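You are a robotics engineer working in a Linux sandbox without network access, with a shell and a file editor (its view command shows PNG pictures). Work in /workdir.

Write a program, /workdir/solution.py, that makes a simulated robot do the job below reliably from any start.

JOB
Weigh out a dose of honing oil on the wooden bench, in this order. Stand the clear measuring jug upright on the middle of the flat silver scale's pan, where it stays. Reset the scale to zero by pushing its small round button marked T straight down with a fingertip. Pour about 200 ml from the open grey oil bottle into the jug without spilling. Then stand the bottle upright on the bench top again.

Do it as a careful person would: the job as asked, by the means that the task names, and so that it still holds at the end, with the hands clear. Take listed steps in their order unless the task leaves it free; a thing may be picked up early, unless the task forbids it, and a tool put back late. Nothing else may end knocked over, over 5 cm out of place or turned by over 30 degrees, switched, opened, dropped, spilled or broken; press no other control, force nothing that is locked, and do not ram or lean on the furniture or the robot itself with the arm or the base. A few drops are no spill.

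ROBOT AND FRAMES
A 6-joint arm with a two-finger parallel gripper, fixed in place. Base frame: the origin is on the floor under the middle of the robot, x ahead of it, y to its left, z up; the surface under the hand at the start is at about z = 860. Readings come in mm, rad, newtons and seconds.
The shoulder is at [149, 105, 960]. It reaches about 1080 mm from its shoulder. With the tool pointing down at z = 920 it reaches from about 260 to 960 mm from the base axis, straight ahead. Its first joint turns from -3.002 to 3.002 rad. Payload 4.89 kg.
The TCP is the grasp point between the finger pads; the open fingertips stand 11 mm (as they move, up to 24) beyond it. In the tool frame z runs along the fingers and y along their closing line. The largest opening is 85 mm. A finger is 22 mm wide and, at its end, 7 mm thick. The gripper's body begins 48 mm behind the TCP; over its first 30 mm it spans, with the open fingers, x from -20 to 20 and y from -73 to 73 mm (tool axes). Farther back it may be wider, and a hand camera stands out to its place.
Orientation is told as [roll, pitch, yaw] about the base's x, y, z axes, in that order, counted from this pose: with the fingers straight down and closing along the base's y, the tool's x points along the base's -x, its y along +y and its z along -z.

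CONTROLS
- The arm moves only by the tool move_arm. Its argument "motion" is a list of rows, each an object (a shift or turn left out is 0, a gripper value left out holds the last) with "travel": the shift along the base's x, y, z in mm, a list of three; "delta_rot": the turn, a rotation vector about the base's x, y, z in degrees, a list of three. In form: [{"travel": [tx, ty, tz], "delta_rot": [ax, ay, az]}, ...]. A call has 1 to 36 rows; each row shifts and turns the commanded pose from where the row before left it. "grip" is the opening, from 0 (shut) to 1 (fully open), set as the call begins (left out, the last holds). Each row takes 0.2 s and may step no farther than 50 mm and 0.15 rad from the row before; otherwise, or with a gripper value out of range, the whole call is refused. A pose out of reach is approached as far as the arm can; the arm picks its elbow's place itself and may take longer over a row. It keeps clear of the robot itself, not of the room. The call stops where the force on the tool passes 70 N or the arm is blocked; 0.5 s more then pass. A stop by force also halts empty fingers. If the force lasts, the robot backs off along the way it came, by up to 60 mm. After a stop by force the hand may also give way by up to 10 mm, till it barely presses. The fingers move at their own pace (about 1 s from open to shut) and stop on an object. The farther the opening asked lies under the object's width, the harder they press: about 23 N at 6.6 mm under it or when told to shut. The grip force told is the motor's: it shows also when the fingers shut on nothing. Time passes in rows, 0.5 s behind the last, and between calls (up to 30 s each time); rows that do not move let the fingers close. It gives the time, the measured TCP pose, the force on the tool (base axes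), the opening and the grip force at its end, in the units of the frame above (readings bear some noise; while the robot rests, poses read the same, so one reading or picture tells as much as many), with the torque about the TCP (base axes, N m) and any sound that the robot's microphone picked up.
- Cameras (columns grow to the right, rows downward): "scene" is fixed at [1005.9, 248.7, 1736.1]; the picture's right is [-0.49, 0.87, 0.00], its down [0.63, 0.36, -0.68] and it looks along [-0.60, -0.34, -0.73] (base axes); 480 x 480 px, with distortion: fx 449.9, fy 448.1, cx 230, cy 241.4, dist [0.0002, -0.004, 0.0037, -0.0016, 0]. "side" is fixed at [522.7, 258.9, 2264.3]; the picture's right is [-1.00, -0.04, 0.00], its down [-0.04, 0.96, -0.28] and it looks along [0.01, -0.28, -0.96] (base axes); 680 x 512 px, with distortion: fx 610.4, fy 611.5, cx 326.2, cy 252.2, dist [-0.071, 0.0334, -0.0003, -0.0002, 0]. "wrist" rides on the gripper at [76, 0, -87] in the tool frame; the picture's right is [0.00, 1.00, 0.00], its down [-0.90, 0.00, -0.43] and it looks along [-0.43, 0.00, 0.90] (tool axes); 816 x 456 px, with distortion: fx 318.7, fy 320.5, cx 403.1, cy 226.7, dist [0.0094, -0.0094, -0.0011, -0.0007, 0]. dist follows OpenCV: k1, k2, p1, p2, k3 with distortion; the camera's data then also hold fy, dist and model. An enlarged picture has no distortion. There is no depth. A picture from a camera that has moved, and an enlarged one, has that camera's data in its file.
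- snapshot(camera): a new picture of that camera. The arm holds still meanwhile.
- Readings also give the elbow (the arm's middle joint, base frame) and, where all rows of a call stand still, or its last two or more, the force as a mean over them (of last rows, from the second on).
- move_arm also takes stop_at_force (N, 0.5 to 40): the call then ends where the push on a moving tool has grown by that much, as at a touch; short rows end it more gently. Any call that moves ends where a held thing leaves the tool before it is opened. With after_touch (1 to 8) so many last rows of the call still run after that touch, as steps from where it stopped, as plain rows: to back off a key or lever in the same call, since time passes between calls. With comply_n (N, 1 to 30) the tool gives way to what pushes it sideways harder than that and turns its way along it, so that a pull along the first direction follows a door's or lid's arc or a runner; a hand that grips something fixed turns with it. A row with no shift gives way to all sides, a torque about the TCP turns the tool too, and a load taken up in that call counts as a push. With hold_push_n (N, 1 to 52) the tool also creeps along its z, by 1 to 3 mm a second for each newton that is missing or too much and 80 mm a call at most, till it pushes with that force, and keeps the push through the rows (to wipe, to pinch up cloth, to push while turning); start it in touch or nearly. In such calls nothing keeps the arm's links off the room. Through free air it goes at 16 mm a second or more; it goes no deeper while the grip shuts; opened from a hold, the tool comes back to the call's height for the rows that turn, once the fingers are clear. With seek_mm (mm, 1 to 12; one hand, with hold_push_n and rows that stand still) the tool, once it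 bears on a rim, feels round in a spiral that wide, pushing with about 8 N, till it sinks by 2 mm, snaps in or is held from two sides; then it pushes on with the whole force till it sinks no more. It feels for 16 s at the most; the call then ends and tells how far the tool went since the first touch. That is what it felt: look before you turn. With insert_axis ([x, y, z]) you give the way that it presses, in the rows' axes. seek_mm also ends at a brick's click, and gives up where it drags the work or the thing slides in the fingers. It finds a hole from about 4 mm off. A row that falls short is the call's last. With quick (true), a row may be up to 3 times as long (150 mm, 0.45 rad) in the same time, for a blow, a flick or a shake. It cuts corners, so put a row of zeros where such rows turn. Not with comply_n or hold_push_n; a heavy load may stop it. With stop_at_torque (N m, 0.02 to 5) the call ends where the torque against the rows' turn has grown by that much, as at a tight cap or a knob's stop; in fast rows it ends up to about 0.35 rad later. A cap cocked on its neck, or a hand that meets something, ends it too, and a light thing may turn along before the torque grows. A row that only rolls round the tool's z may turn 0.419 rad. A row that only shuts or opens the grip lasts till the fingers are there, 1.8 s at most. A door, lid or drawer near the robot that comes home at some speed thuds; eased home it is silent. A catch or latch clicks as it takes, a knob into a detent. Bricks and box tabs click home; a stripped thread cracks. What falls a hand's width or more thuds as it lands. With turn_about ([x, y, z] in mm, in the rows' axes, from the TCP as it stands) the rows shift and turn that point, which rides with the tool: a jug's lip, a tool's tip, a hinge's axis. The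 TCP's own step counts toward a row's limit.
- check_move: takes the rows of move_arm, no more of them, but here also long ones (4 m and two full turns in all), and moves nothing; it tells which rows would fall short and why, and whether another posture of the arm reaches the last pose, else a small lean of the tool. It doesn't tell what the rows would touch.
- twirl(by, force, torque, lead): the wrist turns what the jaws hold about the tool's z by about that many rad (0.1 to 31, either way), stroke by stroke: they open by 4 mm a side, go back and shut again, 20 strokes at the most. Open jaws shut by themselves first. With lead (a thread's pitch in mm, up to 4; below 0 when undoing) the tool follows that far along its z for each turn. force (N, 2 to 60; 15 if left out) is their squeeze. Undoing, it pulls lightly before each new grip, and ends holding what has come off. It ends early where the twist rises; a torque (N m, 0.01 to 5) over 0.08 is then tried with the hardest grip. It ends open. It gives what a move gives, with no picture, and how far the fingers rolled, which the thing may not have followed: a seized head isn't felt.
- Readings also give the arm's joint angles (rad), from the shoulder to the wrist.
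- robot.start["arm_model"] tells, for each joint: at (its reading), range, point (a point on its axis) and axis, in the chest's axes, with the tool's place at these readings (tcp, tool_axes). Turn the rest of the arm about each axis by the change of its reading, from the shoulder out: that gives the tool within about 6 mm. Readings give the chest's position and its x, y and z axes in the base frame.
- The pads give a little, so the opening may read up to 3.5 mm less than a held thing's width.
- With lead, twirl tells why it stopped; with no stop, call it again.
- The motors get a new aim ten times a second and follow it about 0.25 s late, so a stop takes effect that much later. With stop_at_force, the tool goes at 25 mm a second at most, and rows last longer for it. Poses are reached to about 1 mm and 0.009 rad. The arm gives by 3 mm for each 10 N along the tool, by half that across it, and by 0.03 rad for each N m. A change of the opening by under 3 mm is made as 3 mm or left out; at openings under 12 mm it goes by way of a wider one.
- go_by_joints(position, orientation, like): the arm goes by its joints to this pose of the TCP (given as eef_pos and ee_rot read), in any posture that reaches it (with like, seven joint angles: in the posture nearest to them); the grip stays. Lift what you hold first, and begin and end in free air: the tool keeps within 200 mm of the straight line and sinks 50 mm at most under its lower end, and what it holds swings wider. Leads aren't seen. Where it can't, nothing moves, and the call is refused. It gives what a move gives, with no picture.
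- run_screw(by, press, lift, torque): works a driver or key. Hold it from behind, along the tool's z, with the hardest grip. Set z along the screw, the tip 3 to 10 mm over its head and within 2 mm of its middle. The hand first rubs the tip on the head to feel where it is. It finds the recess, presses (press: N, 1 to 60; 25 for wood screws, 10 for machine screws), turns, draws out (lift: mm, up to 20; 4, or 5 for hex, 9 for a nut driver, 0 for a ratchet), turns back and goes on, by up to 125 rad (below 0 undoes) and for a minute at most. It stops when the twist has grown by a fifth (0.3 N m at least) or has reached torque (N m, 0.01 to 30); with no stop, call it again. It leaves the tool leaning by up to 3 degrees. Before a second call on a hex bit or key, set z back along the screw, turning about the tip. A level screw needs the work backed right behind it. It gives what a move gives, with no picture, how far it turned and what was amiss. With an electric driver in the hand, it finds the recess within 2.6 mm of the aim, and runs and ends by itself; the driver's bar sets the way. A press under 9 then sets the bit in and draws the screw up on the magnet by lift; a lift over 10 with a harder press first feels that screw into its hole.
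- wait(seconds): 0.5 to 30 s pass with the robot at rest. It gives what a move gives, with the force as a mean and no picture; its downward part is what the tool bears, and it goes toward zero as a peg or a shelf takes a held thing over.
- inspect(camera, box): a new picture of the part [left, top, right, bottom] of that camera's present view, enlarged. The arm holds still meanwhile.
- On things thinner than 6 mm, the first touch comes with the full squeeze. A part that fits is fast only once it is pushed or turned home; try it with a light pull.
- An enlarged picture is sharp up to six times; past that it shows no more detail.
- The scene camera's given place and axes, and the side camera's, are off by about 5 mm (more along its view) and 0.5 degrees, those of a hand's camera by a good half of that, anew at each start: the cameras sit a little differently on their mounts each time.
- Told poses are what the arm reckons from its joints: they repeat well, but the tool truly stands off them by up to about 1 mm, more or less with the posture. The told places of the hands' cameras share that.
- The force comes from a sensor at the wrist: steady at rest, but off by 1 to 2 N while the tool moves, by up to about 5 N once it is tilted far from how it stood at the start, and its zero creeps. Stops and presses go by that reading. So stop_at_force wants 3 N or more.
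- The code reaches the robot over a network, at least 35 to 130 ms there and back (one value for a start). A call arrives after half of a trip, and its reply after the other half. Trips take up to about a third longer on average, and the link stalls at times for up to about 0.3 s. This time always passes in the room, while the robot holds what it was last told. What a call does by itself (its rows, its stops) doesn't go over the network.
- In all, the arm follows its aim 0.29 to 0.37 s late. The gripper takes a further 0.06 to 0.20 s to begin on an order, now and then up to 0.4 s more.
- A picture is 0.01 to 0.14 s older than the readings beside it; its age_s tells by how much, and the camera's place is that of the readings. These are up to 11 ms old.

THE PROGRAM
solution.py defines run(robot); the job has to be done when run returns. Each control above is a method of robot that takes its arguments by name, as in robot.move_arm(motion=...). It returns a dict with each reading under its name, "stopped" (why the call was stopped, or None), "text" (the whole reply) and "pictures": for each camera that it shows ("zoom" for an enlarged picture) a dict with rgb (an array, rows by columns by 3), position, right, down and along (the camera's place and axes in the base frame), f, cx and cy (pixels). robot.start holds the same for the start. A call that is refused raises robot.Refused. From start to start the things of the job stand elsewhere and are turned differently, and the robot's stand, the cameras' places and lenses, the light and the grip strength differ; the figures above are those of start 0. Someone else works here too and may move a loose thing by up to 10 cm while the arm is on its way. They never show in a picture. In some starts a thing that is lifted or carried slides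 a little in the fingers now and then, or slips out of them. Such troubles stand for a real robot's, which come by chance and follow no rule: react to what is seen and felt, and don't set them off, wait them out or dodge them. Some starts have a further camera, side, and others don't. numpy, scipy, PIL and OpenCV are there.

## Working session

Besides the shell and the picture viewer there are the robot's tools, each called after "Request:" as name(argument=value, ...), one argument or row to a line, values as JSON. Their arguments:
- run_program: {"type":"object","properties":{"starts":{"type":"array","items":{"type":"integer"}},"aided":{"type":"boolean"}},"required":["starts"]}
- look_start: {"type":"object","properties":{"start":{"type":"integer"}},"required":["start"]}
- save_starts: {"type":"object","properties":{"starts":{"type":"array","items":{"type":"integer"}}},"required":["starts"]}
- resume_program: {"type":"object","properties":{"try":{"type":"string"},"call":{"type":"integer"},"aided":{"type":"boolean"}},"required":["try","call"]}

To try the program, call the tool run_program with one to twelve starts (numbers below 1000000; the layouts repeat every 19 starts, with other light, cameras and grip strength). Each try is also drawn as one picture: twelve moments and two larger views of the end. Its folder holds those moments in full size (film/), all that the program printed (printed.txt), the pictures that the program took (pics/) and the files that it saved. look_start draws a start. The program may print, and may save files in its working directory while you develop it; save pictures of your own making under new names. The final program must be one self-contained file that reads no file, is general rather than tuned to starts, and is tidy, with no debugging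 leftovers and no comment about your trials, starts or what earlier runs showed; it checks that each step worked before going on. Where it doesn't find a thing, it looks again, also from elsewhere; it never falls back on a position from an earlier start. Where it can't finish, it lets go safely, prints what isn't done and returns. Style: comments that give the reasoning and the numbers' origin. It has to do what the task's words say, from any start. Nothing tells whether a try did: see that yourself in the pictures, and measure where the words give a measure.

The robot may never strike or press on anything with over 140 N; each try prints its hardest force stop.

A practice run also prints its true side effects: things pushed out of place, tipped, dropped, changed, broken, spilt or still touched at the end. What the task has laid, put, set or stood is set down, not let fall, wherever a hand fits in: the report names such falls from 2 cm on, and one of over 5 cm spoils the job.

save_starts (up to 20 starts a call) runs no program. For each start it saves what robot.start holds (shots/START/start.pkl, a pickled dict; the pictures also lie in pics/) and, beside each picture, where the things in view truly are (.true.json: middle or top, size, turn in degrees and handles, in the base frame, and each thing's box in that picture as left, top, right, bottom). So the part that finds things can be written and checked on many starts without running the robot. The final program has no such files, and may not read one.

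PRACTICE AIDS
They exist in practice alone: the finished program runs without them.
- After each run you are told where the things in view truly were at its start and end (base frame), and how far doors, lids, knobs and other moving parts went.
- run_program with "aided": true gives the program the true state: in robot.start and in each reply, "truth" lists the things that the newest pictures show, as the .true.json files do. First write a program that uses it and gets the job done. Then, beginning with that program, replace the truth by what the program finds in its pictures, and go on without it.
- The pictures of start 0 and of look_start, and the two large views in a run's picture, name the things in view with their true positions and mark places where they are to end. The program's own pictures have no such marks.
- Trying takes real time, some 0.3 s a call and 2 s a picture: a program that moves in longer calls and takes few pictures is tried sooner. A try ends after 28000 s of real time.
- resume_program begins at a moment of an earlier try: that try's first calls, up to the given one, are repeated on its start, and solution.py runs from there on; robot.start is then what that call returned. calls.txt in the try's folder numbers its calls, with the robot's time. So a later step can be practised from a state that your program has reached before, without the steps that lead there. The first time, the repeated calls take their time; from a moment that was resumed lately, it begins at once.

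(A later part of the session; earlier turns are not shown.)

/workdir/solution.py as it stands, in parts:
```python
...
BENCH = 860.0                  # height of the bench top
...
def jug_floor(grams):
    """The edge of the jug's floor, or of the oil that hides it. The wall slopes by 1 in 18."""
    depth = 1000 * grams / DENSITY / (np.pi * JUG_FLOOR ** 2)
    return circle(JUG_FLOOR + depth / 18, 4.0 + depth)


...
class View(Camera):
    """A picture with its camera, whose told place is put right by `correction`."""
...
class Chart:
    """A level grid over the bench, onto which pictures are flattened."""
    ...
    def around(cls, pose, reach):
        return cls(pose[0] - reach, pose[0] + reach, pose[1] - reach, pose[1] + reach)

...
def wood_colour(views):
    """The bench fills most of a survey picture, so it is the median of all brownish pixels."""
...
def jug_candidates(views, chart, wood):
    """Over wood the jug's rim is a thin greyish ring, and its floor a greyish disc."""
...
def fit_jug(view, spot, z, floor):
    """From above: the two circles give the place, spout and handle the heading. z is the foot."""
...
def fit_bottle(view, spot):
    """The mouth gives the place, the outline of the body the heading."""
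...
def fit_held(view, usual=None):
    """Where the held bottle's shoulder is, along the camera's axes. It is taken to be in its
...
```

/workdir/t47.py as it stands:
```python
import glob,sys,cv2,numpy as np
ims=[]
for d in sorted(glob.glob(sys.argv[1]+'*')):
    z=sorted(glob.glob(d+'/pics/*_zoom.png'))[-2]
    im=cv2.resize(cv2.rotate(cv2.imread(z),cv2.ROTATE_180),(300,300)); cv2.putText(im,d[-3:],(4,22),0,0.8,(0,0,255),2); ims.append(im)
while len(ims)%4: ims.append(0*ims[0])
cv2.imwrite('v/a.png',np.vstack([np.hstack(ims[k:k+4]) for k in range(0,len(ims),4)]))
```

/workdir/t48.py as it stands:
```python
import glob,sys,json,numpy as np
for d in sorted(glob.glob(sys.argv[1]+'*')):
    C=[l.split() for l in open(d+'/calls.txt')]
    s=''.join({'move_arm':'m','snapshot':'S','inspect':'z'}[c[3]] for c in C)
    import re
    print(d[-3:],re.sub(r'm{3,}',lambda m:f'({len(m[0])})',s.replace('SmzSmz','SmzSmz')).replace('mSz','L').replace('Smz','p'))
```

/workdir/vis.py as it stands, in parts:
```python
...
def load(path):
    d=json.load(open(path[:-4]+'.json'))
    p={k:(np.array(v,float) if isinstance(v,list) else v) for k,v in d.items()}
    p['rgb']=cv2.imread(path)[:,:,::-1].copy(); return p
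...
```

Request:
run_program(
  starts=[412,413,414,415,416,417,418],
)

```text
start 412: the program ran to its end; ended at 175 s after 135 calls; force stops 0; side effects: none; picture: runs/028_start412/film.png
truly, at the start (base frame, mm): measuring jug middle [455.0, -530.0, 932.0], turned -67.0 degrees; parts scale pan top [792.0, -180.0, 878.0], turned -90.0 degrees; parts scale tare button middle [688.0, -235.0, 879.0], slid to -0.0 (shut 0.0, open 2.0); honing oil bottle middle [633.0, 210.0, 971.0], turned 80.0 degrees; checking bench top top [790.0, -180.0, 860.0], turned 90.0 degrees
truly, at the end (base frame, mm): measuring jug middle [801.0, -190.0, 950.0], turned -46.0 degrees; parts scale pan top [792.0, -180.0, 878.0], turned -90.0 degrees; parts scale tare button middle [688.0, -235.0, 879.0], slid to -0.0 (shut 0.0, open 2.0); honing oil bottle middle [600.0, -100.0, 971.0], turned 55.0 degrees; checking bench top top [790.0, -180.0, 860.0], turned 90.0 degrees; gauge plunger middle [953.0, -180.0, 1056.0], slid to -0.0 (shut 0.0, open 28.0); parts scale middle [774.0, -180.0, 869.0], turned -90.0 degrees; honed gear blank middle [815.0, 55.0, 884.0], turned 110.0 degrees; honed gear blank middle [913.0, 55.0, 884.0], turned -20.0 degrees
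truly, parts that move: parts scale tare button slides from 0 (shut) to 2 (open) mm: -0 at the start, -0 to -0 on the way, -0 at the end; gauge plunger slides from 0 (shut) to 28 (open) mm: -0 at the start, -0 to -0 on the way, -0 at the end; top bench drawer slides from 0 (shut) to 420 (open) mm: 0 at the start, 0 to 0 on the way, 0 at the end; demagnetiser switch turns from 0 (shut) to 90 (open) degrees: 0 at the start, 0 to 0 on the way, 0 at the end
Done: the jug holds 179 g of oil, and the bottle stands on the bench.

start 413: the program ran to its end; ended at 199 s after 160 calls; force stops 0; side effects: none; picture: runs/028_start413/film.png
truly, at the start (base frame, mm): measuring jug middle [559.0, -133.0, 932.0], turned 116.0 degrees; parts scale pan top [816.0, -130.0, 878.0], turned -90.0 degrees; parts scale tare button middle [712.0, -185.0, 879.0], slid to -0.0 (shut 0.0, open 2.0); honing oil bottle middle [719.0, 96.0, 971.0], turned 112.0 degrees; checking bench top top [840.0, -130.0, 860.0], turned 90.0 degrees
truly, at the end (base frame, mm): measuring jug middle [828.0, -138.0, 950.0], turned -32.0 degrees; parts scale pan top [816.0, -130.0, 878.0], turned -90.0 degrees; parts scale tare button middle [712.0, -185.0, 879.0], slid to -0.0 (shut 0.0, open 2.0); honing oil bottle middle [626.0, -48.0, 971.0], turned 55.0 degrees; checking bench top top [840.0, -130.0, 860.0], turned 90.0 degrees; gauge plunger middle [1003.0, -130.0, 1056.0], slid to -0.0 (shut 0.0, open 28.0); parts scale middle [798.0, -130.0, 869.0], turned -90.0 degrees; honed gear blank middle [839.0, 105.0, 884.0], turned 110.0 degrees; honed gear blank middle [937.0, 105.0, 884.0], turned -20.0 degrees
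truly, parts that move: parts scale tare button slides from 0 (shut) to 2 (open) mm: -0 at the start, -0 to -0 on the way, -0 at the end; gauge plunger slides from 0 (shut) to 28 (open) mm: -0 at the start, -0 to -0 on the way, -0 at the end; demagnetiser switch turns from 0 (shut) to 90 (open) degrees: 0 at the start, 0 to 0 on the way, 0 at the end
Done: the jug holds 184 g of oil, and the bottle stands on the bench.

start 414: the program ran to its end; ended at 170 s after 138 calls; force stops 0; side effects: none; picture: runs/028_start414/film.png
truly, at the start (base frame, mm): measuring jug middle [501.0, -456.0, 932.0], turned -128.0 degrees; parts scale pan top [743.0, -80.0, 878.0], turned -90.0 degrees; parts scale tare button middle [639.0, -135.0, 879.0], slid to -0.0 (shut 0.0, open 2.0); honing oil bottle middle [391.0, 73.0, 971.0], turned 70.0 degrees; checking bench top top [740.0, -80.0, 860.0], turned 90.0 degrees
truly, at the end (base frame, mm): measuring jug middle [754.0, -89.0, 950.0], turned -35.0 degrees; parts scale pan top [743.0, -80.0, 878.0], turned -90.0 degrees; parts scale tare button middle [639.0, -135.0, 879.0], slid to -0.0 (shut 0.0, open 2.0); honing oil bottle middle [553.0, 5.0, 971.0], turned 54.0 degrees; checking bench top top [740.0, -80.0, 860.0], turned 90.0 degrees; gauge plunger middle [903.0, -80.0, 1056.0], slid to -0.0 (shut 0.0, open 28.0); parts scale middle [725.0, -80.0, 869.0], turned -90.0 degrees; honed gear blank middle [766.0, 155.0, 884.0], turned 110.0 degrees; honed gear blank middle [864.0, 155.0, 884.0], turned -20.0 degrees
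truly, parts that move: parts scale tare button slides from 0 (shut) to 2 (open) mm: -0 at the start, -0 to -0 on the way, -0 at the end; gauge plunger slides from 0 (shut) to 28 (open) mm: -0 at the start, -0 to -0 on the way, -0 at the end; top bench drawer slides from 0 (shut) to 420 (open) mm: 0 at the start, 0 to 0 on the way, 0 at the end; demagnetiser switch turns from 0 (shut) to 90 (open) degrees: 0 at the start, 0 to 0 on the way, 0 at the end
Done: the jug holds 181 g of oil, and the bottle stands on the bench.

start 415: the program ran to its end; ended at 202 s after 162 calls; force stops 0; side effects: none; picture: runs/028_start415/film.png
truly, at the start (base frame, mm): measuring jug middle [564.0, -468.0, 932.0], turned 80.0 degrees; parts scale pan top [718.0, -133.0, 878.0], turned -90.0 degrees; parts scale tare button middle [614.0, -188.0, 879.0], slid to -0.0 (shut 0.0, open 2.0); honing oil bottle middle [490.0, -45.0, 971.0], turned -41.0 degrees; checking bench top top [790.0, -80.0, 860.0], turned 90.0 degrees
truly, at the end (base frame, mm): measuring jug middle [728.0, -143.0, 950.0], turned -45.0 degrees; parts scale pan top [718.0, -133.0, 878.0], turned -90.0 degrees; parts scale tare button middle [614.0, -188.0, 879.0], slid to -0.0 (shut 0.0, open 2.0); honing oil bottle middle [528.0, -45.0, 971.0], turned -125.0 degrees; checking bench top top [790.0, -80.0, 860.0], turned 90.0 degrees; gauge plunger middle [953.0, -80.0, 1056.0], slid to -0.0 (shut 0.0, open 28.0); parts scale middle [700.0, -133.0, 869.0], turned -90.0 degrees; honed gear blank middle [741.0, 102.0, 884.0], turned 110.0 degrees; honed gear blank middle [839.0, 102.0, 884.0], turned -20.0 degrees; green peg tray middle [790.0, -415.0, 893.0], turned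 -90.0 degrees
truly, parts that move: parts scale tare button slides from 0 (shut) to 2 (open) mm: -0 at the start, -0 to -0 on the way, -0 at the end; gauge plunger slides from 0 (shut) to 28 (open) mm: -0 at the start, -0 to -0 on the way, -0 at the end; top bench drawer slides from 0 (shut) to 420 (open) mm: 0 at the start, 0 to 0 on the way, 0 at the end; demagnetiser switch turns from 0 (shut) to 90 (open) degrees: 0 at the start, 0 to 0 on the way, 0 at the end
Done: the jug holds 179 g of oil, and the bottle stands on the bench.

start 416: the program ran to its end; ended at 169 s after 138 calls; force stops 0; side effects: none; picture: runs/028_start416/film.png
truly, at the start (base frame, mm): measuring jug middle [557.0, -420.0, 932.0], turned 60.0 degrees; parts scale pan top [707.0, -130.0, 878.0], turned -90.0 degrees; parts scale tare button middle [603.0, -185.0, 879.0], slid to -0.0 (shut 0.0, open 2.0); honing oil bottle middle [563.0, 120.0, 971.0], turned -92.0 degrees; checking bench top top [840.0, -130.0, 860.0], turned 90.0 degrees
truly, at the end (base frame, mm): measuring jug middle [720.0, -138.0, 950.0], turned -29.0 degrees; parts scale pan top [707.0, -130.0, 878.0], turned -90.0 degrees; parts scale tare button middle [603.0, -185.0, 879.0], slid to -0.0 (shut 0.0, open 2.0); honing oil bottle middle [526.0, -39.0, 971.0], turned -128.0 degrees; checking bench top top [840.0, -130.0, 860.0], turned 90.0 degrees; gauge plunger middle [1003.0, -130.0, 1056.0], slid to -0.0 (shut 0.0, open 28.0); parts scale middle [689.0, -130.0, 869.0], turned -90.0 degrees; honed gear blank middle [730.0, 105.0, 884.0], turned 110.0 degrees; honed gear blank middle [828.0, 105.0, 884.0], turned -20.0 degrees
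truly, parts that move: parts scale tare button slides from 0 (shut) to 2 (open) mm: -0 at the start, -0 to -0 on the way, -0 at the end; gauge plunger slides from 0 (shut) to 28 (open) mm: -0 at the start, -0 to -0 on the way, -0 at the end; top bench drawer slides from 0 (shut) to 420 (open) mm: 0 at the start, 0 to 0 on the way, 0 at the end; demagnetiser switch turns from 0 (shut) to 90 (open) degrees: 0 at the start, 0 to 0 on the way, 0 at the end
Done: the jug holds 182 g of oil, and the bottle stands on the bench.

start 417: the program ran to its end; ended at 198 s after 163 calls; force stops 0; side effects: none; picture: runs/028_start417/film.png
truly, at the start (base frame, mm): measuring jug middle [476.0, -480.0, 932.0], turned 84.0 degrees; parts scale pan top [718.0, -178.0, 878.0], turned -90.0 degrees; parts scale tare button middle [614.0, -233.0, 879.0], slid to -0.0 (shut 0.0, open 2.0); honing oil bottle middle [533.0, 110.0, 971.0], turned -177.0 degrees; checking bench top top [790.0, -130.0, 860.0], turned 90.0 degrees
truly, at the end (base frame, mm): measuring jug middle [730.0, -185.0, 950.0], turned -29.0 degrees; parts scale pan top [718.0, -178.0, 878.0], turned -90.0 degrees; parts scale tare button middle [614.0, -233.0, 879.0], slid to -0.0 (shut 0.0, open 2.0); honing oil bottle middle [528.0, -98.0, 971.0], turned -125.0 degrees; checking bench top top [790.0, -130.0, 860.0], turned 90.0 degrees; gauge plunger middle [953.0, -130.0, 1056.0], slid to -0.0 (shut 0.0, open 28.0); parts scale middle [700.0, -178.0, 869.0], turned -90.0 degrees; honed gear blank middle [741.0, 57.0, 884.0], turned 110.0 degrees; honed gear blank middle [839.0, 57.0, 884.0], turned -20.0 degrees; green peg tray middle [790.0, -465.0, 893.0], turned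 -90.0 degrees
truly, parts that move: parts scale tare button slides from 0 (shut) to 2 (open) mm: -0 at the start, -0 to -0 on the way, -0 at the end; gauge plunger slides from 0 (shut) to 28 (open) mm: -0 at the start, -0 to -0 on the way, -0 at the end; top bench drawer slides from 0 (shut) to 420 (open) mm: 0 at the start, 0 to 0 on the way, 0 at the end
Done: the jug holds 178 g of oil, and the bottle stands on the bench.

start 418: the program ran to its end; ended at 186 s after 143 calls; force stops 0; side effects: none; picture: runs/028_start418/film.png
truly, at the start (base frame, mm): measuring jug middle [503.0, -449.0, 932.0], turned 89.0 degrees; parts scale pan top [718.0, -206.0, 878.0], turned -90.0 degrees; parts scale tare button middle [614.0, -261.0, 879.0], slid to -0.0 (shut 0.0, open 2.0); honing oil bottle middle [600.0, 195.0, 971.0], turned -109.0 degrees; checking bench top top [790.0, -180.0, 860.0], turned 90.0 degrees
truly, at the end (base frame, mm): measuring jug middle [727.0, -215.0, 950.0], turned -45.0 degrees; parts scale pan top [718.0, -206.0, 878.0], turned -90.0 degrees; parts scale tare button middle [614.0, -261.0, 879.0], slid to -0.0 (shut 0.0, open 2.0); honing oil bottle middle [529.0, -122.0, 971.0], turned -124.0 degrees; checking bench top top [790.0, -180.0, 860.0], turned 90.0 degrees; gauge plunger middle [953.0, -180.0, 1056.0], slid to -0.0 (shut 0.0, open 28.0); parts scale middle [700.0, -206.0, 869.0], turned -90.0 degrees; honed gear blank middle [741.0, 29.0, 884.0], turned 110.0 degrees; honed gear blank middle [839.0, 29.0, 884.0], turned -20.0 degrees
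truly, parts that move: parts scale tare button slides from 0 (shut) to 2 (open) mm: -0 at the start, -0 to -0 on the way, -0 at the end; gauge plunger slides from 0 (shut) to 28 (open) mm: -0 at the start, -0 to -0 on the way, -0 at the end; top bench drawer slides from 0 (shut) to 420 (open) mm: 0 at the start, 0 to 0 on the way, 0 at the end; demagnetiser switch turns from 0 (shut) to 90 (open) degrees: 0 at the start, 0 to 0 on the way, 0 at the end
Done: the jug holds 180 g of oil, and the bottle stands on the bench.
```

```bash
cd /workdir && python t48.py runs/028_; python t48.py runs/025_start310; python t48.py runs/026_start306; for k in 405 408 411; do echo $k; awk '$1>=50 && $1<=72{printf "%s:%s%s ",$1,$2,substr($4,1,1)}' runs/027_start$k/calls.txt; echo; done; awk '$1>=18 && $1<=36{printf "%s:%s%s ",$1,$2,substr($4,1,1)}' runs/027_start408/calls.txt;  python t47.py runs/028_
```

```text
412 mSmSmSLzLLLmS(11)SzL(5)SzLLzLmSmS(3)S(4)SmSpppppppppppppppp(6)SzLLLz
413 mSmSmSLzLLLmS(11)SzL(5)SzLLzLmS(11)SzLLLzmSmS(3)S(4)SmSpppppppppppppppp(6)SzLLLz
414 mSmSmSLzLLLmS(11)SzL(5)SzLLzLmSmS(3)S(4)SmSppppppppppppppppp(6)SzLLLz
415 mSmSmSLzLLLmS(11)SzL(5)SzLLzLmS(11)SzLLLzmSmS(3)S(4)SmSppppppppppppppppp(5)SzLLLz
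416 mSmSmSLzLLLmS(11)SzL(5)SzLLzLmSmS(3)S(4)SmSppppppppppppppppp(6)SzLLLz
417 mSmSmSLzLLLmS(11)SzL(5)SzLLzLmS(11)SzLLLzmSmS(3)S(4)SmSppppppppppppppppp(6)SzLLLz
418 mSmSmSLzLLLmSLLmS(11)SzL(5)SzLLzLmSmS(3)S(4)SmSpppppppppppppppp(6)SzLLLz
310 mSmSmSLzLLLmS(11)SzL(5)SzLLzLmS(11)SzLLLzmSmS(3)S(4)SmSSmSmSmSLLLLLLLLLLLLLLLLLLL(6)SzLLLz
306 mSmSmSLzLLLmS(11)SzL(5)SzLLzLmS(7)SzLLLzmS(11)SzLLLzmSmS(3)S(4)SmSpppppppppppppppp(6)SzLLLz
405
50:87.3i 51:87.4i 52:89.6m 53:89.6s 54:89.7i 55:92.2m 56:92.2s 57:95.8m 58:97.5m 59:98.8m 60:99.8m 61:101.6m 62:103.3m 63:105.6m 64:105.6s 65:105.7i 66:108.1m 67:108.2s 68:108.3i 69:109.6m 70:109.7s 71:109.8i 72:111.1m 
408
50:86.5m 51:92.9m 52:96.7m 53:98.7m 54:100.8m 55:100.8s 56:100.9i 57:102.2m 58:102.3s 59:102.3i 60:103.7m 61:103.7s 62:103.8i 63:103.9i 64:106.4m 65:106.4s 66:106.5i 67:109.0m 68:109.0s 69:112.5m 70:114.4m 71:116.5m 72:117.6m 
411
50:91.2i 51:91.3i 52:93.4m 53:93.5s 54:93.5i 55:95.4m 56:95.4s 57:98.7m 58:101.2m 59:103.2m 60:104.2m 61:105.9m 62:107.6m 63:109.1m 64:109.1s 65:109.2i 66:111.5m 67:111.6s 68:111.6i 69:114.0m 70:114.0s 71:114.1i 72:115.4m 
18:29.2s 19:29.3i 20:32.2m 21:32.3s 22:35.8m 23:37.5m 24:38.8m 25:43.1m 26:44.1m 27:45.6m 28:47.2m 29:49.5m 30:49.6s 31:49.6i 32:53.2m 33:53.2s 34:56.8m 35:58.4m 36:59.9m 
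```

View /workdir/v/a.png

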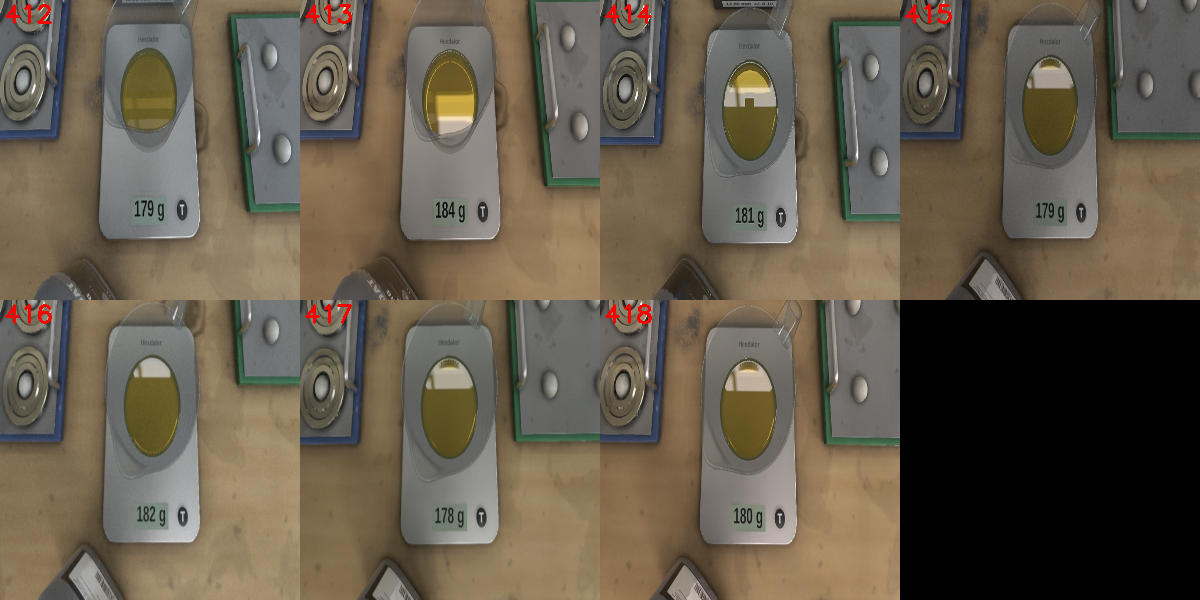

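```bash
cd /workdir && cat > t49.py <<'EOF'
import glob,json,cv2,numpy as np
from solution import *
np.set_printoptions(precision=0,suppress=True)
def pics(k):
    d=glob.glob(f'runs/02[78]_start{k}')[0]; out=[]
    for f in sorted(glob.glob(d+'/pics/*.png')):
        if '/000_' in f: continue
        p=json.load(open(f[:-3]+'json')); p['rgb']=cv2.imread(f)[...,::-1]; p['n']=f.split('/')[-1]; out.append(p)
    return out
for k in (400,407):
    P=pics(k); low=[p for p in P if 'wrist' in p['n'] and p['position'][2]<1100]
    print(k,[(p['n'][:3],round(p['position'][2])) for p in low[:6]])
    i=[j for j,p in enumerate(low)][:6]
    for a,b in zip(low[:5],low[1:6]):
        u=fit_held(View(a)); print('  ',a['n'],b['n'],fit_held(View(b),u)-u)
for k,g in ((405,(491,-127,137)),(408,(441,70,15)),(411,(605,-75,170))):
    P=pics(k); print(k)
    for p in P[:42]:
        if 'zoom' in p['n']:
            pose,e=fit_bottle(View(p),np.array(g,float))
            if e>0.27: print('   bottle',p['n'],pose,round(e,2))
for k,g in ((406,(446,-433,80)),(418,(503,-465,89)),(408,(521,-430,0))):
    P=pics(k); print(k); wood=wood_colour([View(p) for p in P[:3]])
    for p in P[10:20]:
        if 'zoom' in p['n']:
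            v=View(p); r=max((fit_jug(v,s,BENCH,jug_floor(0)) for s in jug_candidates([v],Chart.around(g,260.),wood)),key=lambda f:f[1])
            if r[1]>0.2: print('   jug',p['n'],r[0],round(r[1],2))
EOF
python t49.py
```

```text
400 [('108', 1062), ('114', 1087), ('141', 1063), ('146', 1086)]
   108_wrist.png 114_wrist.png [ 0. 10. 17.]
   114_wrist.png 141_wrist.png [  0. -12. -14.]
   141_wrist.png 146_wrist.png [ 0.  0. -1.]
407 [('108', 1062), ('114', 1087), ('141', 1062), ('147', 1087)]
   108_wrist.png 114_wrist.png [ 0. 10. 13.]
   114_wrist.png 141_wrist.png [  0.  -6. -14.]
   141_wrist.png 147_wrist.png [0. 0. 0.]
405
   bottle 019_zoom.png [ 488. -126.  137.] 0.48
   bottle 067_zoom.png [ 488. -126.  137.] 0.49
   bottle 081_zoom.png [ 484. -131.  137.] 0.49
408
   bottle 020_zoom.png [436.  68.  15.] 0.48
   bottle 082_zoom.png [436.  68.  15.] 0.49
   bottle 095_zoom.png [441.  52.  16.] 0.46
   bottle 124_zoom.png [440.  52.  80.] 0.5
411
   bottle 019_zoom.png [604. -76. 170.] 0.5
   bottle 067_zoom.png [604. -76. 170.] 0.49
   bottle 080_zoom.png [602. -81. 170.] 0.5
   bottle 110_zoom.png [602. -80.  65.] 0.51
406
   jug 023_zoom.png [ 448. -431.   80.] 0.46
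   jug 029_zoom.png [ 468. -480.   80.] 0.4
   jug 033_zoom.png [ 468. -480.   81.] 0.47
418
   jug 024_zoom.png [ 500. -462.   89.] 0.41
   jug 030_zoom.png [ 566. -421.   86.] 0.34
   jug 034_zoom.png [ 568. -421.   88.] 0.41
408
   jug 023_zoom.png [ 517. -433.   -2.] 0.42
   jug 039_zoom.png [ 552. -359.  320.] 0.41
```

```bash
cd /workdir && cmp solution.py runs/028_start418/solution.py && cmp solution.py runs/027_start400/solution.py && echo same && grep -n "^import\|^from" solution.py && grep -c "open(\|pickle\|truth" solution.py
```

```text
same
6:import collections
7:import contextlib
8:import functools
9:import itertools
11:import cv2
12:import numpy as np
13:from scipy.ndimage import median_filter
14:from scipy.spatial.distance import cdist
15:from scipy.spatial.transform import Rotation
0
```

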